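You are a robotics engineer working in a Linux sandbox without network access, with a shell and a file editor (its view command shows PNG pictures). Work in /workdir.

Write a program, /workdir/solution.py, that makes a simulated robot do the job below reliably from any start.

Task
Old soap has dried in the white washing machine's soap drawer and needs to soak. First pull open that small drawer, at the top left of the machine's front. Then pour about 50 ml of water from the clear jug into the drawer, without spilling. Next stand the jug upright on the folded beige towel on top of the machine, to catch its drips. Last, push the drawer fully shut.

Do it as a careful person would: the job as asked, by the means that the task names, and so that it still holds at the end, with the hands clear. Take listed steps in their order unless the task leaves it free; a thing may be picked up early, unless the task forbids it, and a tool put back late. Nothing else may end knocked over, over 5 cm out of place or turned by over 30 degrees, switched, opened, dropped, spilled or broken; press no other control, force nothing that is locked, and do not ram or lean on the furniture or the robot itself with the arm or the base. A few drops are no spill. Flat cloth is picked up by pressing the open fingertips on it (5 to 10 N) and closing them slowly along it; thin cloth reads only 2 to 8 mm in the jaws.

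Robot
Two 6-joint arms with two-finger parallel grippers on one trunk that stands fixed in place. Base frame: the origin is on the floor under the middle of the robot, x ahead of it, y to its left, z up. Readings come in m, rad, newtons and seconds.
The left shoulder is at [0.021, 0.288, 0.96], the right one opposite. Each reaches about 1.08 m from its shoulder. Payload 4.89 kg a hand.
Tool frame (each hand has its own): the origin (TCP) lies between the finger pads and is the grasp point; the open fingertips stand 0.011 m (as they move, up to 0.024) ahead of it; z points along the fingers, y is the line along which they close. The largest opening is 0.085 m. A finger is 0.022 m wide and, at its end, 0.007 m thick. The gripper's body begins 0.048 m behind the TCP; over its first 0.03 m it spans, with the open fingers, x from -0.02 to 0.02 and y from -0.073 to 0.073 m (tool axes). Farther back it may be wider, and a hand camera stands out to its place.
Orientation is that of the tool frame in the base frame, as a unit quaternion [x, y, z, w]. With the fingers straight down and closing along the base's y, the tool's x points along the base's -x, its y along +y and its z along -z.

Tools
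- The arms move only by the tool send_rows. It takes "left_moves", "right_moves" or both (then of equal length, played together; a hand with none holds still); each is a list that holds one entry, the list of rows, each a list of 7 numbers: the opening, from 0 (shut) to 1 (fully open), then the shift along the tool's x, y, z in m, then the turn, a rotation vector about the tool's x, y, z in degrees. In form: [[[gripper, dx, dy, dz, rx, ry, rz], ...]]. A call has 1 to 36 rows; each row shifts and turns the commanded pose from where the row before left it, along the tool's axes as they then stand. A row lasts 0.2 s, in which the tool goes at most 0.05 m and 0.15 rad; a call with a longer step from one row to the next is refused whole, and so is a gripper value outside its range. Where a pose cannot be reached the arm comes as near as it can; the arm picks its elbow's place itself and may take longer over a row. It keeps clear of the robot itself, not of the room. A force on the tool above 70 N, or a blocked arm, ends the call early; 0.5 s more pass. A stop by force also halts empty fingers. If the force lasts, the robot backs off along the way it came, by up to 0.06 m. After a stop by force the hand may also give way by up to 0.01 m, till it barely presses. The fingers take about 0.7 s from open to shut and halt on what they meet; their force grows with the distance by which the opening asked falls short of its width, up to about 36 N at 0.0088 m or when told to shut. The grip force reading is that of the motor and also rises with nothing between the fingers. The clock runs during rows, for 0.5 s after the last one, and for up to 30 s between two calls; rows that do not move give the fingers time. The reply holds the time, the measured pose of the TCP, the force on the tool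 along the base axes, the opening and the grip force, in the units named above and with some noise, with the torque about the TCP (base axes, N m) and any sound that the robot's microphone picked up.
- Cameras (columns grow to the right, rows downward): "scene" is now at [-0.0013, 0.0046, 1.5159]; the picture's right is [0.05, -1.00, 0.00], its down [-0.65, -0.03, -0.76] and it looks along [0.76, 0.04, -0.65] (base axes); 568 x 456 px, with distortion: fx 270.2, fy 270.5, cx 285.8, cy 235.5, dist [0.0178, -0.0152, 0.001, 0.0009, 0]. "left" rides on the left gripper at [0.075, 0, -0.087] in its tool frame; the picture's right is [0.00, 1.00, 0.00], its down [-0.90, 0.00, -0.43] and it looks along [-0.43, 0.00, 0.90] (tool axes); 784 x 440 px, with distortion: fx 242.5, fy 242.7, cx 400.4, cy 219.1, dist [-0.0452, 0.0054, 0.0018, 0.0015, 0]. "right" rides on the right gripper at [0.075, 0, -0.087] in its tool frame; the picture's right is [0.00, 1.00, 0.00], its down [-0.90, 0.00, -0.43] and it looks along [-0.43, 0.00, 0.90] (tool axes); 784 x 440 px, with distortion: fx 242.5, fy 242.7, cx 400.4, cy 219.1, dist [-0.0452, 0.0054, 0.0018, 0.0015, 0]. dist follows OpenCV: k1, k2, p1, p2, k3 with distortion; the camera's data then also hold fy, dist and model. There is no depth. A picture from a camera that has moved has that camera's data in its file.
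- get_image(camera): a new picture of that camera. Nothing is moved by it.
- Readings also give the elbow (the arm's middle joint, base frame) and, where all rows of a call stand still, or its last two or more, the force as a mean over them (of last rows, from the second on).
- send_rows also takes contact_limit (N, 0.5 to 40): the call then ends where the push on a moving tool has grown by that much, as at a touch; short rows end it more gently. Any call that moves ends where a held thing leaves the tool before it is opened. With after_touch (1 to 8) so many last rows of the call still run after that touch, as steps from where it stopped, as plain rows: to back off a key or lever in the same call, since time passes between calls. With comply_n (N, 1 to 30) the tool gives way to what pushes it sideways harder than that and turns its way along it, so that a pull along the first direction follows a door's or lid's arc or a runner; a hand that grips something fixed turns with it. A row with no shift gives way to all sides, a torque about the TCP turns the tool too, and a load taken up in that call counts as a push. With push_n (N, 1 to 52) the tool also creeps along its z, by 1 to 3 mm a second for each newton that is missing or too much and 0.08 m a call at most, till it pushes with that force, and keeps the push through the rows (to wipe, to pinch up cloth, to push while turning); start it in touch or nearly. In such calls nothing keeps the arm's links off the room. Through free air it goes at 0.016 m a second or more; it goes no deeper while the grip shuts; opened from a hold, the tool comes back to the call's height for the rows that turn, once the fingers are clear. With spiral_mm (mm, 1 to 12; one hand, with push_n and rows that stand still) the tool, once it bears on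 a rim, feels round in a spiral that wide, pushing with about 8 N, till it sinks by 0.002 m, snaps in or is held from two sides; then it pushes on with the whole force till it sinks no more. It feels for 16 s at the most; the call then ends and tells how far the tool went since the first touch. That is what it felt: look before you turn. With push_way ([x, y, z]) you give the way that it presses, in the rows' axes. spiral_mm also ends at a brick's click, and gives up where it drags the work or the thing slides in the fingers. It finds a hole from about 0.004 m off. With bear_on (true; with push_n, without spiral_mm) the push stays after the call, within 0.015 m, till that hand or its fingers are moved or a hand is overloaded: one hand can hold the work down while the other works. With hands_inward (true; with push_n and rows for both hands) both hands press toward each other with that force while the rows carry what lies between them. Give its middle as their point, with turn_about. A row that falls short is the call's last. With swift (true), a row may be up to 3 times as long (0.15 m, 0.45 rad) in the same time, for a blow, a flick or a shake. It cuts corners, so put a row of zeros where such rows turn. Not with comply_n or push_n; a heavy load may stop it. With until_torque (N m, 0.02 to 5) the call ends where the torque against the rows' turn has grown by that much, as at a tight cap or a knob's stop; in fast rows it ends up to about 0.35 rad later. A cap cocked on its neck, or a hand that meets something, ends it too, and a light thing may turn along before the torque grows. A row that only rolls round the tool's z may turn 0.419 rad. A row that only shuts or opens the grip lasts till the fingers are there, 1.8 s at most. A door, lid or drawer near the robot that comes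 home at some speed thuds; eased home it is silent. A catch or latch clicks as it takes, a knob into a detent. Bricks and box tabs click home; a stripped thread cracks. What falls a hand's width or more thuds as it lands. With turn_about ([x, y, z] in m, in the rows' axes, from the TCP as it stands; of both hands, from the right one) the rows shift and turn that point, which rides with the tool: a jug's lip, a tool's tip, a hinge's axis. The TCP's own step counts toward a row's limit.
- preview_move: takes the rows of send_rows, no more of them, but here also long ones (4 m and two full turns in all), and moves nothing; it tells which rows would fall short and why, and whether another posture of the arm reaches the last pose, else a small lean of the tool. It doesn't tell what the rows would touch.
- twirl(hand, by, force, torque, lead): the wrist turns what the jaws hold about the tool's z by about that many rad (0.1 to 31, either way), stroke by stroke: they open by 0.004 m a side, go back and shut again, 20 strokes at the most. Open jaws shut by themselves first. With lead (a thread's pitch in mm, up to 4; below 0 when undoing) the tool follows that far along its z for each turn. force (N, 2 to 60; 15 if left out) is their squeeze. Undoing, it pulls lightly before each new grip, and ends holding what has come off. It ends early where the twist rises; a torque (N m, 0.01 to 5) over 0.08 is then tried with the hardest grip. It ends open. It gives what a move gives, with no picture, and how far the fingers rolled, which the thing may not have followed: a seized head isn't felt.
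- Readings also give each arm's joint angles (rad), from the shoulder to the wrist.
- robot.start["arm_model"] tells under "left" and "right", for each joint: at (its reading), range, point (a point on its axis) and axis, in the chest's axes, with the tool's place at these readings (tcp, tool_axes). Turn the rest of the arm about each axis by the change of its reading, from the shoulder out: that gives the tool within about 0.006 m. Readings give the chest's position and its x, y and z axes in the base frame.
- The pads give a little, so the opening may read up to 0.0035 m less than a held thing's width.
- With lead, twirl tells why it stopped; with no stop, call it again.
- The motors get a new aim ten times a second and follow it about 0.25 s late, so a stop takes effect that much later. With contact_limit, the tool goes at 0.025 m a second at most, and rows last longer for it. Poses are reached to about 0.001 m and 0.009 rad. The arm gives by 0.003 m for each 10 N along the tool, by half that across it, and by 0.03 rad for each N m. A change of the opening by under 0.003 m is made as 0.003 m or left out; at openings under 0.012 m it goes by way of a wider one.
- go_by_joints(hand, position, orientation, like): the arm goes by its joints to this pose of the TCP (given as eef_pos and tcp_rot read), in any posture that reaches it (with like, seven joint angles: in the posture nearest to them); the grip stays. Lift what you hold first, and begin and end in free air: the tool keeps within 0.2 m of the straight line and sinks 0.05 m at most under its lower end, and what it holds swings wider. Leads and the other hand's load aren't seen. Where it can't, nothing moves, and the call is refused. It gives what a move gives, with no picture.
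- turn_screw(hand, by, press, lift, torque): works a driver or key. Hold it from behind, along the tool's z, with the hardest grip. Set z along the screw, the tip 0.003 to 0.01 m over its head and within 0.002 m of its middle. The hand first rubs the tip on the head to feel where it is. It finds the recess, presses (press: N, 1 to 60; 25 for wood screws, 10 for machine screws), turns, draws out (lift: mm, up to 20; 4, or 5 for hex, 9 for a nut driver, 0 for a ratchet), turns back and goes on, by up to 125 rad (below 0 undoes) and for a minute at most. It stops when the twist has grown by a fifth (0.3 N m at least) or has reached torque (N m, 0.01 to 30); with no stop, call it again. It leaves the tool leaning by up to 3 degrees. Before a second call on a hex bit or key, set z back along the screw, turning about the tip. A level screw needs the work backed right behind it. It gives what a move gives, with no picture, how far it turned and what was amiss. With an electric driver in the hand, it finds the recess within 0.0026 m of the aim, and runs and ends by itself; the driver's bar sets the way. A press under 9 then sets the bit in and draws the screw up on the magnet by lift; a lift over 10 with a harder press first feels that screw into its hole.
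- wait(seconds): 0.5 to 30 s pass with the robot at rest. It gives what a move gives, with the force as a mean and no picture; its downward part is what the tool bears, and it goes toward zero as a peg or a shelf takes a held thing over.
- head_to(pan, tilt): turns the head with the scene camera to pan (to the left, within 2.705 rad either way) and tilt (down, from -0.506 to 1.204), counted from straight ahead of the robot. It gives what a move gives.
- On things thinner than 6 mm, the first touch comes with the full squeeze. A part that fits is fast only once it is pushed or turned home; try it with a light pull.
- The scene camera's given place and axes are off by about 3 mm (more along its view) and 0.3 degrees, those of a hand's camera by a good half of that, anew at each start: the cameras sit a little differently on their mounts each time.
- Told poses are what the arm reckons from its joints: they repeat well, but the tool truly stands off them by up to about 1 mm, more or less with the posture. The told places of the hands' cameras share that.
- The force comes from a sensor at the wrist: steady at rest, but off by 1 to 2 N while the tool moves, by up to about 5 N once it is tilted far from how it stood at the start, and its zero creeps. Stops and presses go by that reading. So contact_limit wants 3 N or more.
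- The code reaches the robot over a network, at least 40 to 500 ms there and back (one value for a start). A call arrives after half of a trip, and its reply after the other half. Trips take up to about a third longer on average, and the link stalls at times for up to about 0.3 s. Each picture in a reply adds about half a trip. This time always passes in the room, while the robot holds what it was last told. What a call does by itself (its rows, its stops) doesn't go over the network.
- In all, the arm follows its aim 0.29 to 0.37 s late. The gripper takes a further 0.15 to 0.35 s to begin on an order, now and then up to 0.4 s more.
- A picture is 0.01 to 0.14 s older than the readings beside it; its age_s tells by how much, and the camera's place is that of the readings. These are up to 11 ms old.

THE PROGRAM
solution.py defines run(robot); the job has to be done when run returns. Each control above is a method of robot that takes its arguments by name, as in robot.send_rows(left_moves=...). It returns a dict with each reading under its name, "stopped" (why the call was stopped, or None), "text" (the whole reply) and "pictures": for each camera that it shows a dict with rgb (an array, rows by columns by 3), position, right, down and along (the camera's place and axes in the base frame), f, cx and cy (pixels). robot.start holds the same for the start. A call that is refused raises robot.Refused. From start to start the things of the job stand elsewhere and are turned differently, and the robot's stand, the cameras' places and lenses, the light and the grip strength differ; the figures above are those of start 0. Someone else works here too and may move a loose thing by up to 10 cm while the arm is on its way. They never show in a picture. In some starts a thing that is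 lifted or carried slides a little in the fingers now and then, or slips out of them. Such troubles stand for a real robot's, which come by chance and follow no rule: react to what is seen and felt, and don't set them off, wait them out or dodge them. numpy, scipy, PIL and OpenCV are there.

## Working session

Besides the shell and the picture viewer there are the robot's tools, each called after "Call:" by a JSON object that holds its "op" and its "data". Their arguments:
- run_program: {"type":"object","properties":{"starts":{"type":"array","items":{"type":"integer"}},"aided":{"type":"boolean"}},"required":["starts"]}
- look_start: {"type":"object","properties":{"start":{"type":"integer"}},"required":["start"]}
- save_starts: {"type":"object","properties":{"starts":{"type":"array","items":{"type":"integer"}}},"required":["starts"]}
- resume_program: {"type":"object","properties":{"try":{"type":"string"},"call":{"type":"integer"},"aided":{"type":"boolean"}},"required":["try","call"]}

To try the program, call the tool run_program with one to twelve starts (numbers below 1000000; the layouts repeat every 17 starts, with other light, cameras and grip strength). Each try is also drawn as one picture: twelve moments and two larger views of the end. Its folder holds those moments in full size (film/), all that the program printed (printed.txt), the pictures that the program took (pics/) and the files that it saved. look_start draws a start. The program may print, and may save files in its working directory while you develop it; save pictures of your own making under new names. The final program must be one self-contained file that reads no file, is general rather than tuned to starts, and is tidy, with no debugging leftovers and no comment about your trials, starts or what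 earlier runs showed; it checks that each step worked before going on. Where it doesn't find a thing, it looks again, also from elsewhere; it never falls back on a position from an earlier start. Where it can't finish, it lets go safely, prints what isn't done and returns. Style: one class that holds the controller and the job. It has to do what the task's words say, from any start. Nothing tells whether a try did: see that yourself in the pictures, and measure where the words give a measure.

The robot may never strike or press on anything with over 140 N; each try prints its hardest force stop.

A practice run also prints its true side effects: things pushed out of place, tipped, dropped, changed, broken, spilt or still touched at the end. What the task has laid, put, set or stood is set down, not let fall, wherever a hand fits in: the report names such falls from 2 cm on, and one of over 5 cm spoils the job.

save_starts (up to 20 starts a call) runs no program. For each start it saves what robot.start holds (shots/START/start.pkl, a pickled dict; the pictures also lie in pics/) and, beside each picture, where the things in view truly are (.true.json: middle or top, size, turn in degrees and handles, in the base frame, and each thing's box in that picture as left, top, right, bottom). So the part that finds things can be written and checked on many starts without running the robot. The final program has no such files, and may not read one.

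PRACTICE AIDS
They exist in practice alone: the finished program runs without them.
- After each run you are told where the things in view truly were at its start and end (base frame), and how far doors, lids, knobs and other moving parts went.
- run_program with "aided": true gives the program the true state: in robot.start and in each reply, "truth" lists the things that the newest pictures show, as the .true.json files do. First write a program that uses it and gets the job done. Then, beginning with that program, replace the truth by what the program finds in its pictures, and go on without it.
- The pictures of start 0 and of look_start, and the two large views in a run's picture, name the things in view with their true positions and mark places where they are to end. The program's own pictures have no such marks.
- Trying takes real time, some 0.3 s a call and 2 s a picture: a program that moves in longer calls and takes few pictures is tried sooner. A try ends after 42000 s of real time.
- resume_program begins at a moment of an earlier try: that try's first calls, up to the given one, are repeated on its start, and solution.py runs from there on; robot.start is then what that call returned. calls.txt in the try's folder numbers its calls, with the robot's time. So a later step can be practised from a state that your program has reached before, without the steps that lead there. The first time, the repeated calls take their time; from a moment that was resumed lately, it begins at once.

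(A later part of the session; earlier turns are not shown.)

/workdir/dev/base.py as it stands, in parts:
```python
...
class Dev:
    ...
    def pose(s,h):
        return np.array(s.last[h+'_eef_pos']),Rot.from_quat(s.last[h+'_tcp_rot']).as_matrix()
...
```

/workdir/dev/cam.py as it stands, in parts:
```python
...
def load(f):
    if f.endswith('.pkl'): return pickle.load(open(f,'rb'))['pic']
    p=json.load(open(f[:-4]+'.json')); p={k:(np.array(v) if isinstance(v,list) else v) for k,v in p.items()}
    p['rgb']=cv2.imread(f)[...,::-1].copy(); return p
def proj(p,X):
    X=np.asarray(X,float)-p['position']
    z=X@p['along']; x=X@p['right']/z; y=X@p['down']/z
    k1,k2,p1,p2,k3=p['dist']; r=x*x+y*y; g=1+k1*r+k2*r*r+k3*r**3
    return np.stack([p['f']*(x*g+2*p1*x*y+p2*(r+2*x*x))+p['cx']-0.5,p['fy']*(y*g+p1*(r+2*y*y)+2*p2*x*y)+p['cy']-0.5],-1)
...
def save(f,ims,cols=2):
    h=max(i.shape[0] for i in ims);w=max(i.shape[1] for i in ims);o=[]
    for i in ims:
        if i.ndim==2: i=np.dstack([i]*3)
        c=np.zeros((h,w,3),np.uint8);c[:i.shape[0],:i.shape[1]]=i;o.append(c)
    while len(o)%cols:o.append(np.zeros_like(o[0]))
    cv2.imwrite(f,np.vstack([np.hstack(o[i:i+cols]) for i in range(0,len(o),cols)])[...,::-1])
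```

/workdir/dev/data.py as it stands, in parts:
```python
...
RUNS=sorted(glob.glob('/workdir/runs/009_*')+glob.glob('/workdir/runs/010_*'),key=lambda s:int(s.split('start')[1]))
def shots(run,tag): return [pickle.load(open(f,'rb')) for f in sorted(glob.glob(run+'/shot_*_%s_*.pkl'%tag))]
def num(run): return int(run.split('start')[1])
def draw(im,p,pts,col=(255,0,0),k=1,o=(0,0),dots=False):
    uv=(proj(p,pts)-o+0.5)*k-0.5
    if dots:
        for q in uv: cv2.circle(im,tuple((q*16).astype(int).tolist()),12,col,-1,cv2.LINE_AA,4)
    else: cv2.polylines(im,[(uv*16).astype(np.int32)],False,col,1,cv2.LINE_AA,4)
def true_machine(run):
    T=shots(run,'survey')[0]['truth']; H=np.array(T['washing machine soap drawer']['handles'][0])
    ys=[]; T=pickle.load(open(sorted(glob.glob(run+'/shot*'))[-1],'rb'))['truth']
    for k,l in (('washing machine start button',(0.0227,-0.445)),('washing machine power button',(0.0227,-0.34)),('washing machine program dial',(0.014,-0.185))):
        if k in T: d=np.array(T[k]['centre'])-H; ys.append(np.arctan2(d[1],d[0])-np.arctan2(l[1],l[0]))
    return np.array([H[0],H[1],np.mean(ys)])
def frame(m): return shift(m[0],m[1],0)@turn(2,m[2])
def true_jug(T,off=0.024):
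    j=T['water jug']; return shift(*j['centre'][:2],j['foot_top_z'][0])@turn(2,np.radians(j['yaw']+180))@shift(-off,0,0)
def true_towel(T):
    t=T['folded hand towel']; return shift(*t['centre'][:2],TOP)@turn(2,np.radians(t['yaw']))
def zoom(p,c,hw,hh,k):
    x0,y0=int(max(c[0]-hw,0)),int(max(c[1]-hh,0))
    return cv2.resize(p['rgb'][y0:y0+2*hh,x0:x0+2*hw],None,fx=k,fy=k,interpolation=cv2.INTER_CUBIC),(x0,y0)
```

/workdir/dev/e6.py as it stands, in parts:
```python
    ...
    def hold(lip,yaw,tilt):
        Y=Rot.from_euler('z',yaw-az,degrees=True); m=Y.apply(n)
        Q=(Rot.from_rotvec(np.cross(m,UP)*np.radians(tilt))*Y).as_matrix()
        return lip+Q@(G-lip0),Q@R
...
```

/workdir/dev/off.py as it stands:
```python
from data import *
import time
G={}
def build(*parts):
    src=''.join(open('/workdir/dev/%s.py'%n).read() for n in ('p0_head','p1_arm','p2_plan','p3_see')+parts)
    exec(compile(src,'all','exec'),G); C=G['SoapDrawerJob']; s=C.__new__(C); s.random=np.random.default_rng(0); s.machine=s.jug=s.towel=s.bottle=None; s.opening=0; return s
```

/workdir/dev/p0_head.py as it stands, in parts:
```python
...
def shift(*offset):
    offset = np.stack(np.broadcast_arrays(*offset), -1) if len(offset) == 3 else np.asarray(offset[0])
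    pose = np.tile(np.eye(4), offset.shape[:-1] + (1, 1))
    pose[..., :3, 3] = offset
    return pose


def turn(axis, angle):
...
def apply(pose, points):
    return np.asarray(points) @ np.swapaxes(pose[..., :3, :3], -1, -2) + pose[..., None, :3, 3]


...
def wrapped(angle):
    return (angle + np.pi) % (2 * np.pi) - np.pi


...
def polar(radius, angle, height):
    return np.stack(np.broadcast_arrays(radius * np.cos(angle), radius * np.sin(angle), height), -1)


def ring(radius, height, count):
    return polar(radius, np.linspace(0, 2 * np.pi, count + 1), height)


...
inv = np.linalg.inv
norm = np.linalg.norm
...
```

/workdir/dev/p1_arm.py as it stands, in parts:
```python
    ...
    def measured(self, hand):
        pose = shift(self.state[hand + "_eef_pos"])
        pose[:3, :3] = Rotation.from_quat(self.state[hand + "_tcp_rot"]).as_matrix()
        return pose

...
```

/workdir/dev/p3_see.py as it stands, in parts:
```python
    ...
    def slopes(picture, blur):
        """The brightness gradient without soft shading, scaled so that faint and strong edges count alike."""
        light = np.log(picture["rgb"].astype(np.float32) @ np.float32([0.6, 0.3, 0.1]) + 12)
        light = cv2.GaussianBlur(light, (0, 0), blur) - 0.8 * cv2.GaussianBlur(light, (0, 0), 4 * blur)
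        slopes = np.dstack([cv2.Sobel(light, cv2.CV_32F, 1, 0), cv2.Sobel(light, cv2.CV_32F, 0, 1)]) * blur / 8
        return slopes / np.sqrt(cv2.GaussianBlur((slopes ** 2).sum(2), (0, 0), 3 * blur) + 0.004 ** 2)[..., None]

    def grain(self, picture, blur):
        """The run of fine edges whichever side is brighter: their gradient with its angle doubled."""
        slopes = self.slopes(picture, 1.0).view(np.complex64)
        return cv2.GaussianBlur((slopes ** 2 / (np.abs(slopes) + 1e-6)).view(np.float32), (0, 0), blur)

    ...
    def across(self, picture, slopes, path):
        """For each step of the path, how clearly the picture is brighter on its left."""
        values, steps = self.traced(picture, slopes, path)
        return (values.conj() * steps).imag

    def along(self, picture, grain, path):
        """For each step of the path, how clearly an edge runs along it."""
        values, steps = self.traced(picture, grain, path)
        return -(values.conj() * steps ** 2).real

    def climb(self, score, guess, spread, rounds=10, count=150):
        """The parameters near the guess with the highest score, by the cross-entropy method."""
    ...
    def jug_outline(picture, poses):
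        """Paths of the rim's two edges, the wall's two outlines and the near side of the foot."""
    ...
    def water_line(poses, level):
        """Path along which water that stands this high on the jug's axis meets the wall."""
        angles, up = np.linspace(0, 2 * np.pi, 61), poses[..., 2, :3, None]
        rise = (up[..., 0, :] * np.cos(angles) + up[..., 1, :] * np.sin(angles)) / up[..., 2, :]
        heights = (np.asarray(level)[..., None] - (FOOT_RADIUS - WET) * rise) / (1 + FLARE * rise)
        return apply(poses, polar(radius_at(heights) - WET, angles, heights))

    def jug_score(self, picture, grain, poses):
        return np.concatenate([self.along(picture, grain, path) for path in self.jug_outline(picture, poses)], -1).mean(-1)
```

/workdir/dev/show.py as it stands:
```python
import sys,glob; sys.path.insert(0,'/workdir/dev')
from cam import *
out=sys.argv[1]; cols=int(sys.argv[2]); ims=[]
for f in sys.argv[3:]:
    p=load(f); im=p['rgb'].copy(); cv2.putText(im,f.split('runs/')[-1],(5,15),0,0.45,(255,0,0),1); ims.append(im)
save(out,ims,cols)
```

View /tmp/a.png

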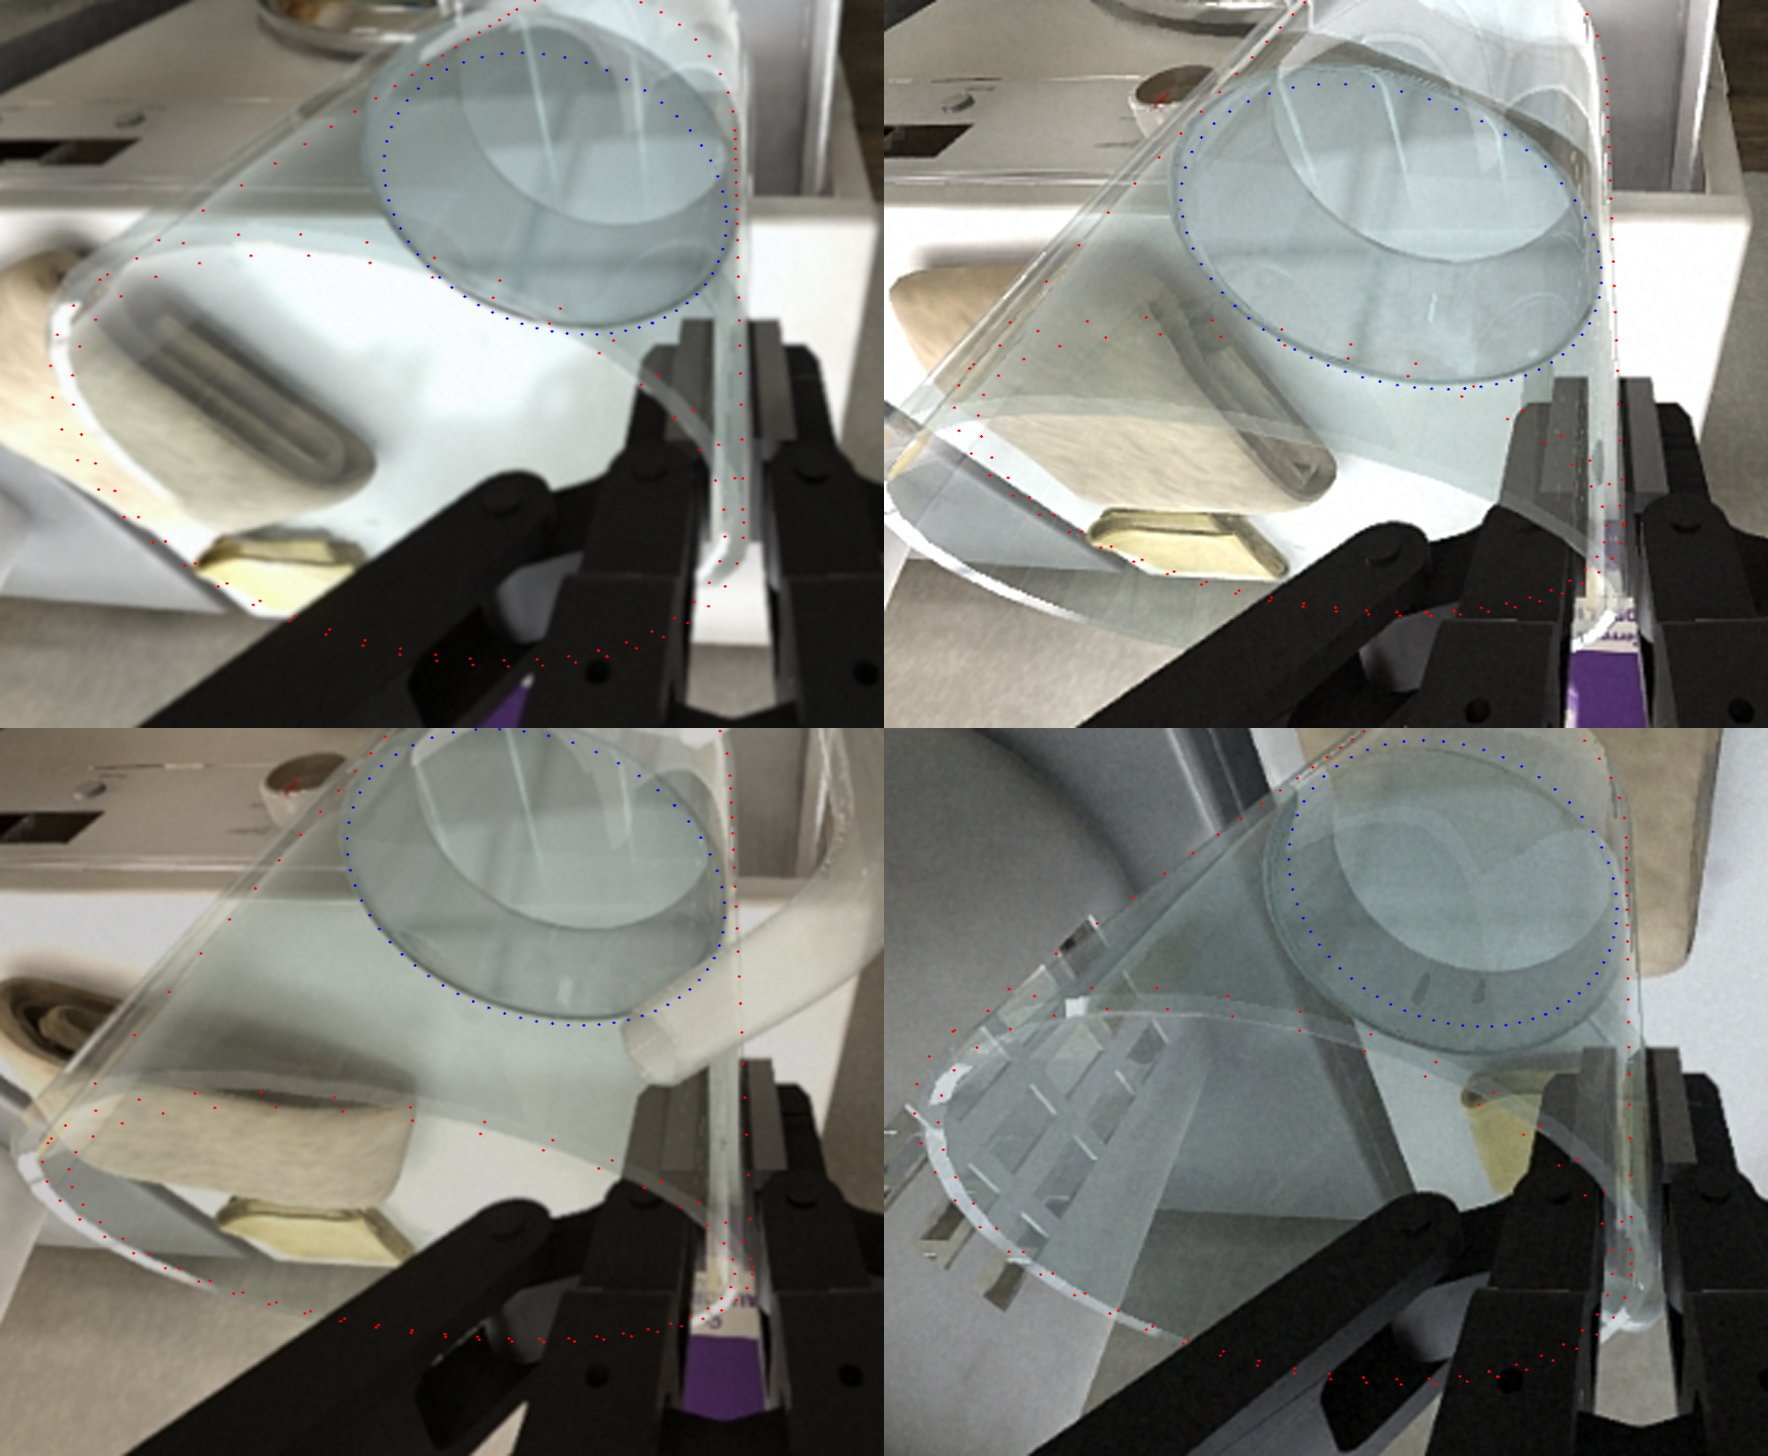

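```bash
cd /workdir/dev; cat > j6.py <<'E'
from off import *
s=build(); out=[]
def mask(p):
    d=(cv2.GaussianBlur(p['rgb'].max(2),(0,0),1.5)<45).astype(np.uint8); d[:235]=0
    return (1-cv2.dilate(d,np.ones((7,7),np.uint8)))[...,None].astype(np.float32)
def outline(p,poses):
    eye = apply(inv(poses), [p["position"]])[..., 0, :]; ra=G['radius_at']; polar=G['polar']
    facing = np.arctan2(eye[..., 1], eye[..., 0])[..., None]
    spread = np.arccos(np.minimum((ra(eye[..., 2])-.003) / norm(eye[..., :2], axis=-1), 1))[..., None]
    h=np.linspace(0.08,.16,10)
    return s.jug_outline(p,poses)+[apply(poses,polar(ra(h)-.003,facing+w*spread,h)) for w in(1,-1)]
def chroma(p,b):
    g=np.log(p['rgb'].astype(np.float32)+12); c=cv2.GaussianBlur(g[...,1]*.6+g[...,2]*.4-g[...,0],(0,0),b)
    sl=np.dstack([cv2.Sobel(c,cv2.CV_32F,1,0),cv2.Sobel(c,cv2.CV_32F,0,1)])*b/8
    return sl/np.sqrt(cv2.GaussianBlur((sl**2).sum(2),(0,0),3*b)+0.003**2)[...,None]
def poser(tool,hold):
    a=np.arctan2(hold[1,3],hold[0,3]); piv=turn(2,a)@shift(0.053,0,hold[2,3]); B=tool@inv(hold)@piv; Pi=inv(piv)
    return lambda c: B@turn(0,c[...,3])@turn(1,c[...,4])@shift(c[...,0],c[...,1],c[...,2])@Pi
def fit_held(p,pose,q0):
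    m=mask(p); g0=s.grain(p,0.5)*m; gs=[cv2.GaussianBlur(g0,(0,0),b) for b in(2,1)]+[g0]; sl=s.slopes(p,1.5)*m
    def score(g): 
        def f(c):
            P=pose(c); return np.concatenate([s.along(p,g,x) for x in outline(p,P)]+[-0.7*s.across(p,sl,s.water_line(P,c[:,5]))],-1).mean(-1)
        return f
    best=None
    for k in range(8):
        q=np.array(q0)+(k>0)*s.random.normal(0,[.001,.001,.002,.03,.02,.0]); lv=np.arange(.045,.11,.0005)
        q[5]=lv[(-s.across(p,s.slopes(p,2.5),s.water_line(pose(q),lv))+s.across(p,chroma(p,2.5),s.water_line(pose(q),lv))).mean(1).argmax()]
        for g,k in zip(gs,(1,.4,.2)): q,sc=s.climb(score(g),q,k*np.array([.001,.0015,.0015,.015,.01,.002]),6,100)
        if best is None or sc>best[1]: best=q,sc
    return s.climb(score(g0),best[0],.2*np.array([.001,.0015,.0015,.015,.01,.002]),15,150)
if __name__=='__main__':
  for r in RUNS[int(sys.argv[1])::2]:
    q=np.array([-.0015,-.002,.001,0,.01,.07])
    for i,d in enumerate(shots(r,'held')):
        p=d['pic']; s.state=d['state']; t0=time.time(); pose=poser(s.measured(d['holder']),d['hold']); q,sc=fit_held(p,pose,q); P=pose(q)
        j=d['truth']['water jug']; zs=apply(P,np.vstack([ring(.0485,0,36),ring(.0535,.16,36)]))[:,2]
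        print(num(r),i,(q*[1e3,1e3,1e3,57.3,57.3,1e3]).round(1),'%.2f'%sc,'tilt %.1f/%d'%(np.degrees(np.arccos(P[2,2])),j['tilt']),'dz %.1f'%(1000*((zs.min()+zs.max())/2-np.mean(j['foot_top_z']))),'%.1f'%(time.time()-t0))
        out.append((num(r),i,p,P,q[5]))
  pickle.dump(out,open('/tmp/fits%s.pkl'%sys.argv[1],'wb'))
E
export OMP_NUM_THREADS=1; (python3 j6.py 0 & python3 j6.py 1; wait) | sort
```

```text
18 0 [-1.3 -1.   3.9  0.2  1.  77.7] 0.62 tilt 1.0/1 dz 4.2 0.7
18 1 [-1.6 -1.5  3.7  0.3  0.9 79.1] 0.57 tilt 0.9/1 dz 3.6 0.6
18 2 [-1.4 -1.4  4.2  0.3  0.8 79.2] 0.68 tilt 0.8/1 dz 3.6 0.7
19 0 [-3.4 -1.6  3.5 -0.3 -0.1 75.4] 0.75 tilt 0.2/0 dz 3.5 0.7
19 1 [-2.9 -1.2  3.4 -0.4  0.4 75.9] 0.60 tilt 0.1/0 dz 3.3 0.7
19 2 [-3.1 -1.6  3.4 -0.4 -0.1 74.8] 0.45 tilt 0.5/0 dz 3.2 0.7
20 0 [-0.8 -2.5  3.1  0.2  0.5 76.8] 0.64 tilt 0.7/1 dz 3.2 0.6
20 1 [-1.2 -1.1  1.1  0.3 -2.2 77.2] 0.57 tilt 2.1/2 dz 3.0 0.7
20 2 [-1.2 -0.7  1.3  0.5 -2.4 76.9] 0.60 tilt 2.4/2 dz 2.3 0.7
21 0 [-1.5 -0.8  1.  -1.  -1.6 80.3] 0.58 tilt 1.7/2 dz 1.7 0.7
21 1 [-0.5  1.7 -2.2 -2.5 -2.2 82.8] 0.49 tilt 3.2/5 dz 1.2 0.7
21 2 [-1.4  1.8 -0.1 -3.6 -3.8 80.3] 0.56 tilt 5.0/5 dz 2.7 0.6
22 0 [-1.6 -4.3 -0.8 -0.   0.3 62. ] 0.68 tilt 0.3/0 dz -2.1 0.7
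22 1 [-1.  -4.7 -0.8 -0.   0.7 62.9] 0.55 tilt 0.9/1 dz -2.4 0.7
22 2 [-1.1 -5.  -0.2 -0.5  0.3 60.9] 0.50 tilt 0.6/1 dz -1.7 0.7
23 0 [ 0.5 -1.   0.6 -0.1  0.5 67.2] 0.53 tilt 0.2/0 dz -0.2 0.6
23 1 [ 0.3 -1.   0.4 -0.2  0.6 67. ] 0.56 tilt 0.7/1 dz 0.4 0.6
23 2 [ 0.3 -0.8  0.8 -0.2  0.6 66.4] 0.68 tilt 0.6/1 dz 0.5 0.7
24 0 [-2.6 -4.  -0.8 -0.3  0.7 75. ] 0.65 tilt 0.5/1 dz -0.4 0.7
24 1 [-2.2 -3.7 -0.2 -0.4  0.2 75.7] 0.53 tilt 0.7/1 dz -0.4 0.7
24 2 [-2.3 -4.   0.2 -0.4 -0.  75.4] 0.56 tilt 0.4/1 dz -0.3 0.7
25 0 [-2.4 -2.9 -0.7 -0.2  0.5 73.2] 0.69 tilt 0.5/0 dz 0.8 0.7
25 1 [-2.6 -2.6 -0.6 -0.2  0.1 74.8] 0.57 tilt 0.5/1 dz 0.3 0.7
25 2 [-2.4 -2.7 -0.3 -0.2 -0.  73.2] 0.60 tilt 0.4/1 dz 0.4 0.7
26 0 [-2.3  2.   2.2 -4.2 -4.2 95.2] 0.53 tilt 6.1/6 dz 4.5 0.7
26 1 [-2.1  2.   1.9 -4.3 -4.3 78.2] 0.62 tilt 6.0/6 dz 3.9 0.7
26 2 [-2.   3.6 -0.5 -5.6 -6.5 79.5] 0.62 tilt 8.4/9 dz 4.7 0.7
27 0 [-2.9 -4.3 -2.5 -0.3  1.4 74.8] 0.54 tilt 1.6/1 dz -1.1 0.7
27 1 [  2.5  -5.2  -2.2  -1.5  -3.8 103.1] 0.20 tilt 3.9/12 dz 36.8 0.6
28 0 [-0.8  1.5 -0.8  0.6  1.5 78.5] 0.49 tilt 1.5/1 dz -0.0 0.7
28 1 [-1.1  1.6 -0.6  0.5  1.1 72.5] 0.61 tilt 0.9/1 dz 0.1 0.7
28 2 [-1.3  1.6 -0.3  0.5  1.  71.1] 0.49 tilt 1.1/1 dz 0.0 0.7
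29 0 [-1.  -5.6 -2.2 -0.9  1.3 83.6] 0.57 tilt 1.7/1 dz -1.8 0.6
29 1 [ 0.3 -2.9 -2.1 -0.1  1.  81.9] 0.59 tilt 0.9/1 dz -1.7 0.6
29 2 [ 0.2 -3.6 -2.4 -0.3  0.9 81.8] 0.57 tilt 0.8/1 dz -1.8 0.6
29 3 [ 0.4 -2.9 -2.1 -0.2  0.9 82.2] 0.51 tilt 0.7/1 dz -1.5 0.6
30 0 [-2.2 -2.7  1.5  0.   1.1 67.2] 0.59 tilt 1.0/0 dz 0.9 0.7
30 1 [-1.1 -2.1  3.  -0.2  0.6 68.2] 0.57 tilt 0.6/1 dz 2.3 0.7
30 2 [-1.6 -1.6  1.3 -2.1  0.1 68.4] 0.62 tilt 2.1/2 dz 2.6 0.7
31 0 [ 0.7  1.1  3.1 -0.2  0.9 84.5] 0.63 tilt 0.8/1 dz 2.1 0.6
31 1 [ 0.5  0.7  2.6 -0.4  1.  84.9] 0.59 tilt 1.0/1 dz 1.4 0.6
31 2 [ 0.8  1.3  2.8 -0.3  0.8 84.6] 0.72 tilt 0.8/1 dz 1.8 0.6
32 0 [ 1.9 -1.1  2.4  0.1  1.1 65.6] 0.78 tilt 1.2/1 dz 1.6 0.7
32 1 [ 1.4 -1.3  2.5  0.   1.2 65.8] 0.60 tilt 1.2/1 dz 1.3 0.7
32 2 [ 1.7 -1.3  2.8  0.   1.1 65.2] 0.49 tilt 1.1/1 dz 1.7 0.7
```

```bash
cd /workdir/dev; python3 - <<'E'
from data import *
ims=[]
for r in RUNS:
    S=shots(r,'towel')
    if not S: continue
    M=frame(true_machine(r)); p=S[0]['pic']
    im,o=zoom(p,proj(p,apply(M,[[0.2,-0.18,0.92]]))[0],110,80,1.5)
    draw(im,p,apply(true_towel(S[0]['truth']),[[.11,.08,.05],[.11,-.08,.05],[-.11,-.08,.05],[-.11,.08,.05],[.11,.08,.05]]),k=1.5,o=o)
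    cv2.putText(im,str(num(r)),(5,15),0,0.5,(255,0,0),1); ims.append(im)
save('/tmp/a.png',ims,5)
E
cd ..; python3 dev/show.py /tmp/b.png 2 runs/010_start21/shot_1{2,3,4}*.pkl runs/010_start26/shot_13*
```

```text
(no output)
```

View /tmp/a.png

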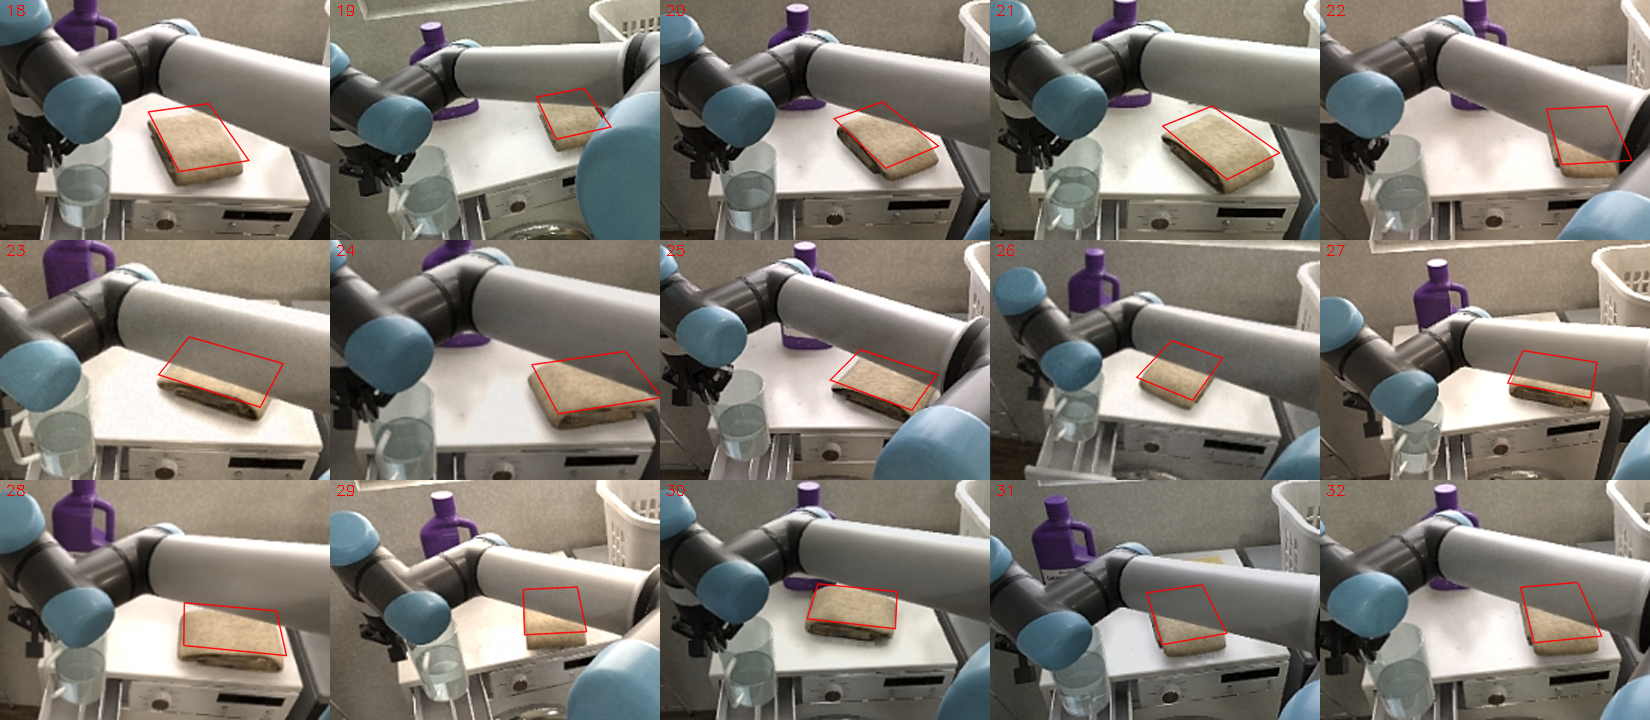

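View /tmp/b.png

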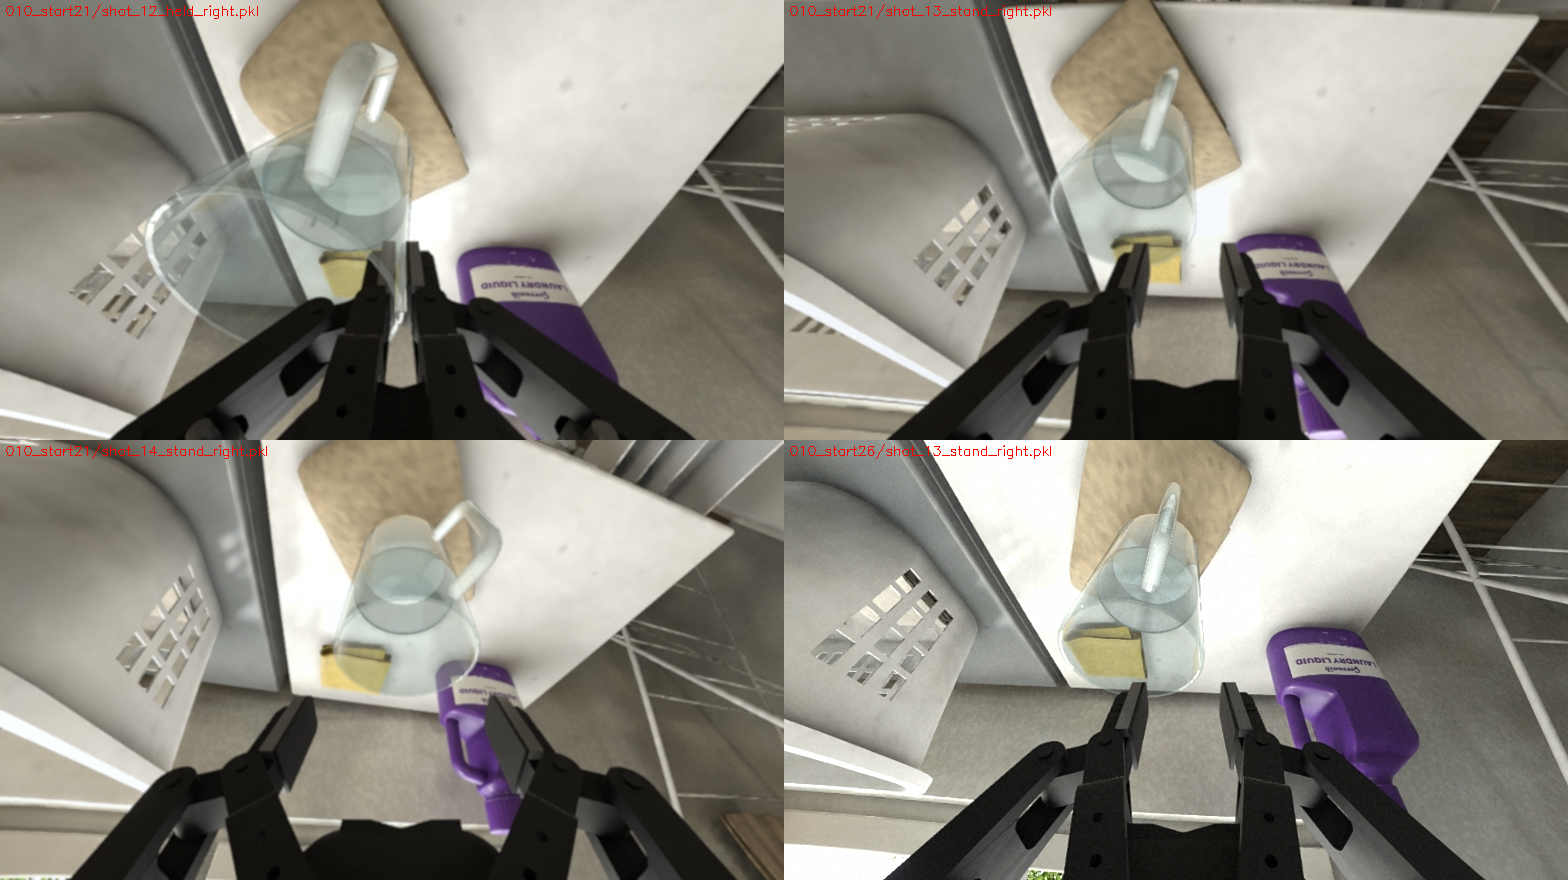

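```bash
cd /workdir/dev; python3 - <<'E'
from data import *
for r in RUNS:
    last={}; o=[]
    for f in sorted(glob.glob(r+'/shot*')):
        d=pickle.load(open(f,'rb'))
        for k in('water jug','folded hand towel','laundry detergent'):
            if k in d['truth']:
                c=np.array(d['truth'][k]['centre'][:2])
                if k in last and norm(c-last[k])>0.005 and not(k=='water jug' and ('held' in f or 'stand' in f)): o.append((f[-22:],k,c-last[k]))
                last[k]=c
    print(num(r),o)
E
cat > h1.py <<'E'
from off import *
s=build(); D=[]
for r in RUNS:
  for d in shots(r,'jug')[:2]:
    p=d['pic']; J=true_jug(d['truth']); q=np.zeros(3)
    for b,sp in((2,.003),(.5,.0007)): g=s.grain(p,b); q,sc=s.climb(lambda c:s.jug_score(p,g,shift(c)@J),q,[sp]*3)
    D.append((num(r),p,shift(q)@J,[s.grain(p,b) for b in(2,1)],s.slopes(p,1.5)))
def paths(p,P,c):
    k=np.stack([np.stack([c[...,i],0*c[...,0],c[...,j]],-1) if i is not None else np.stack([0*c[...,0]+.057,0*c[...,0],c[...,j]],-1) for i,j in((None,0),(1,2),(3,4),(None,5))],-2)
    out=[]
    for a,b,n in((0,1,6),(1,2,13),(2,3,6)):
        t=np.linspace(.1,.9,n)[:,None]; line=apply(P,k[...,a,None,:]*(1-t)+k[...,b,None,:]*t)
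        side=np.cross(line-p['position'],line[...,-1:,:]-line[...,:1,:]); side*=c[...,6,None,None]/norm(side,axis=-1,keepdims=True)
        out+=[line+side,(line-side)[...,::-1,:]]
    return out
q=[.048,.093,.05,.095,.138,.14,.0065]
for i,k in((0,1),(1,.3)):
    q,sc=s.climb(lambda c:np.mean([np.concatenate([s.along(p,g[i],x) for x in paths(p,P,c)],-1).mean(-1) for n,p,P,g,_ in D],0),q,k*np.array([.005]*6+[.001]),12); print(q,sc)
A=np.radians(np.arange(-180,180,2))
for a,b in zip(D[::2],D[1::2]):
    o=''
    for wu,ws in((1,0),(0,1),(1,.5)):
        sc=sum(np.concatenate([wu*s.along(p,g[1],x)+ws*s.across(p,sl,x) for x in paths(p,P@turn(2,A),q)],-1).mean(-1) for n,p,P,g,sl in(a,b))/2
        k=sc.argmax(); o+=' | %4.0f %.2f %.2f'%(np.degrees(A[k]),sc[k],sc[abs(wrapped(A-A[k]))>.35].max())
    print(a[0],o)
E
python3 h1.py
```

```text
18 []
19 []
20 []
21 []
22 []
23 []
24 []
25 []
26 []
27 []
28 []
29 [('/shot_10_jug_right.pkl', 'water jug', array([-0.128, -0.046]))]
30 []
31 []
32 []
[0.0388 0.09   0.0502 0.093  0.1333 0.1432 0.005 ] 0.561846049301405
[0.039  0.0891 0.0498 0.0929 0.1338 0.1431 0.0051] 0.6597046275675844
18  |    6 0.37 0.09 |    0 0.45 0.22 |    0 0.56 0.13
19  |    2 0.48 0.12 |   12 0.29 0.27 |    0 0.53 0.18
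20  |    0 0.63 0.14 |    0 0.83 0.31 |    0 1.04 0.28
21  |    0 0.74 0.17 |    2 0.37 0.33 |    0 0.91 0.26
22  |    0 0.72 0.08 |    6 0.32 0.29 |   -8 0.55 0.17
23  |    2 0.71 0.31 |    2 0.39 0.27 |    2 0.91 0.39
24  |    0 0.94 0.18 |   -8 0.39 0.20 |    0 0.45 0.28
25  |    0 0.76 0.09 |    0 0.80 0.29 |    0 1.16 0.16
26  |    0 0.86 0.18 | -150 0.32 0.31 |    0 0.89 0.34
27  |    0 0.69 0.22 |    0 0.78 0.42 |    0 1.08 0.41
28  |    0 0.88 0.22 |    0 0.62 0.27 |    0 1.19 0.28
29  |    0 0.70 0.23 |  130 0.44 0.27 |    0 0.64 0.33
30  |    0 0.80 0.17 |    0 0.47 0.30 |    0 1.04 0.29
31  |    0 0.54 0.15 |    8 0.50 0.21 |    8 0.54 0.19
32  |    0 0.41 0.12 |    0 0.45 0.25 |    0 0.64 0.25
```

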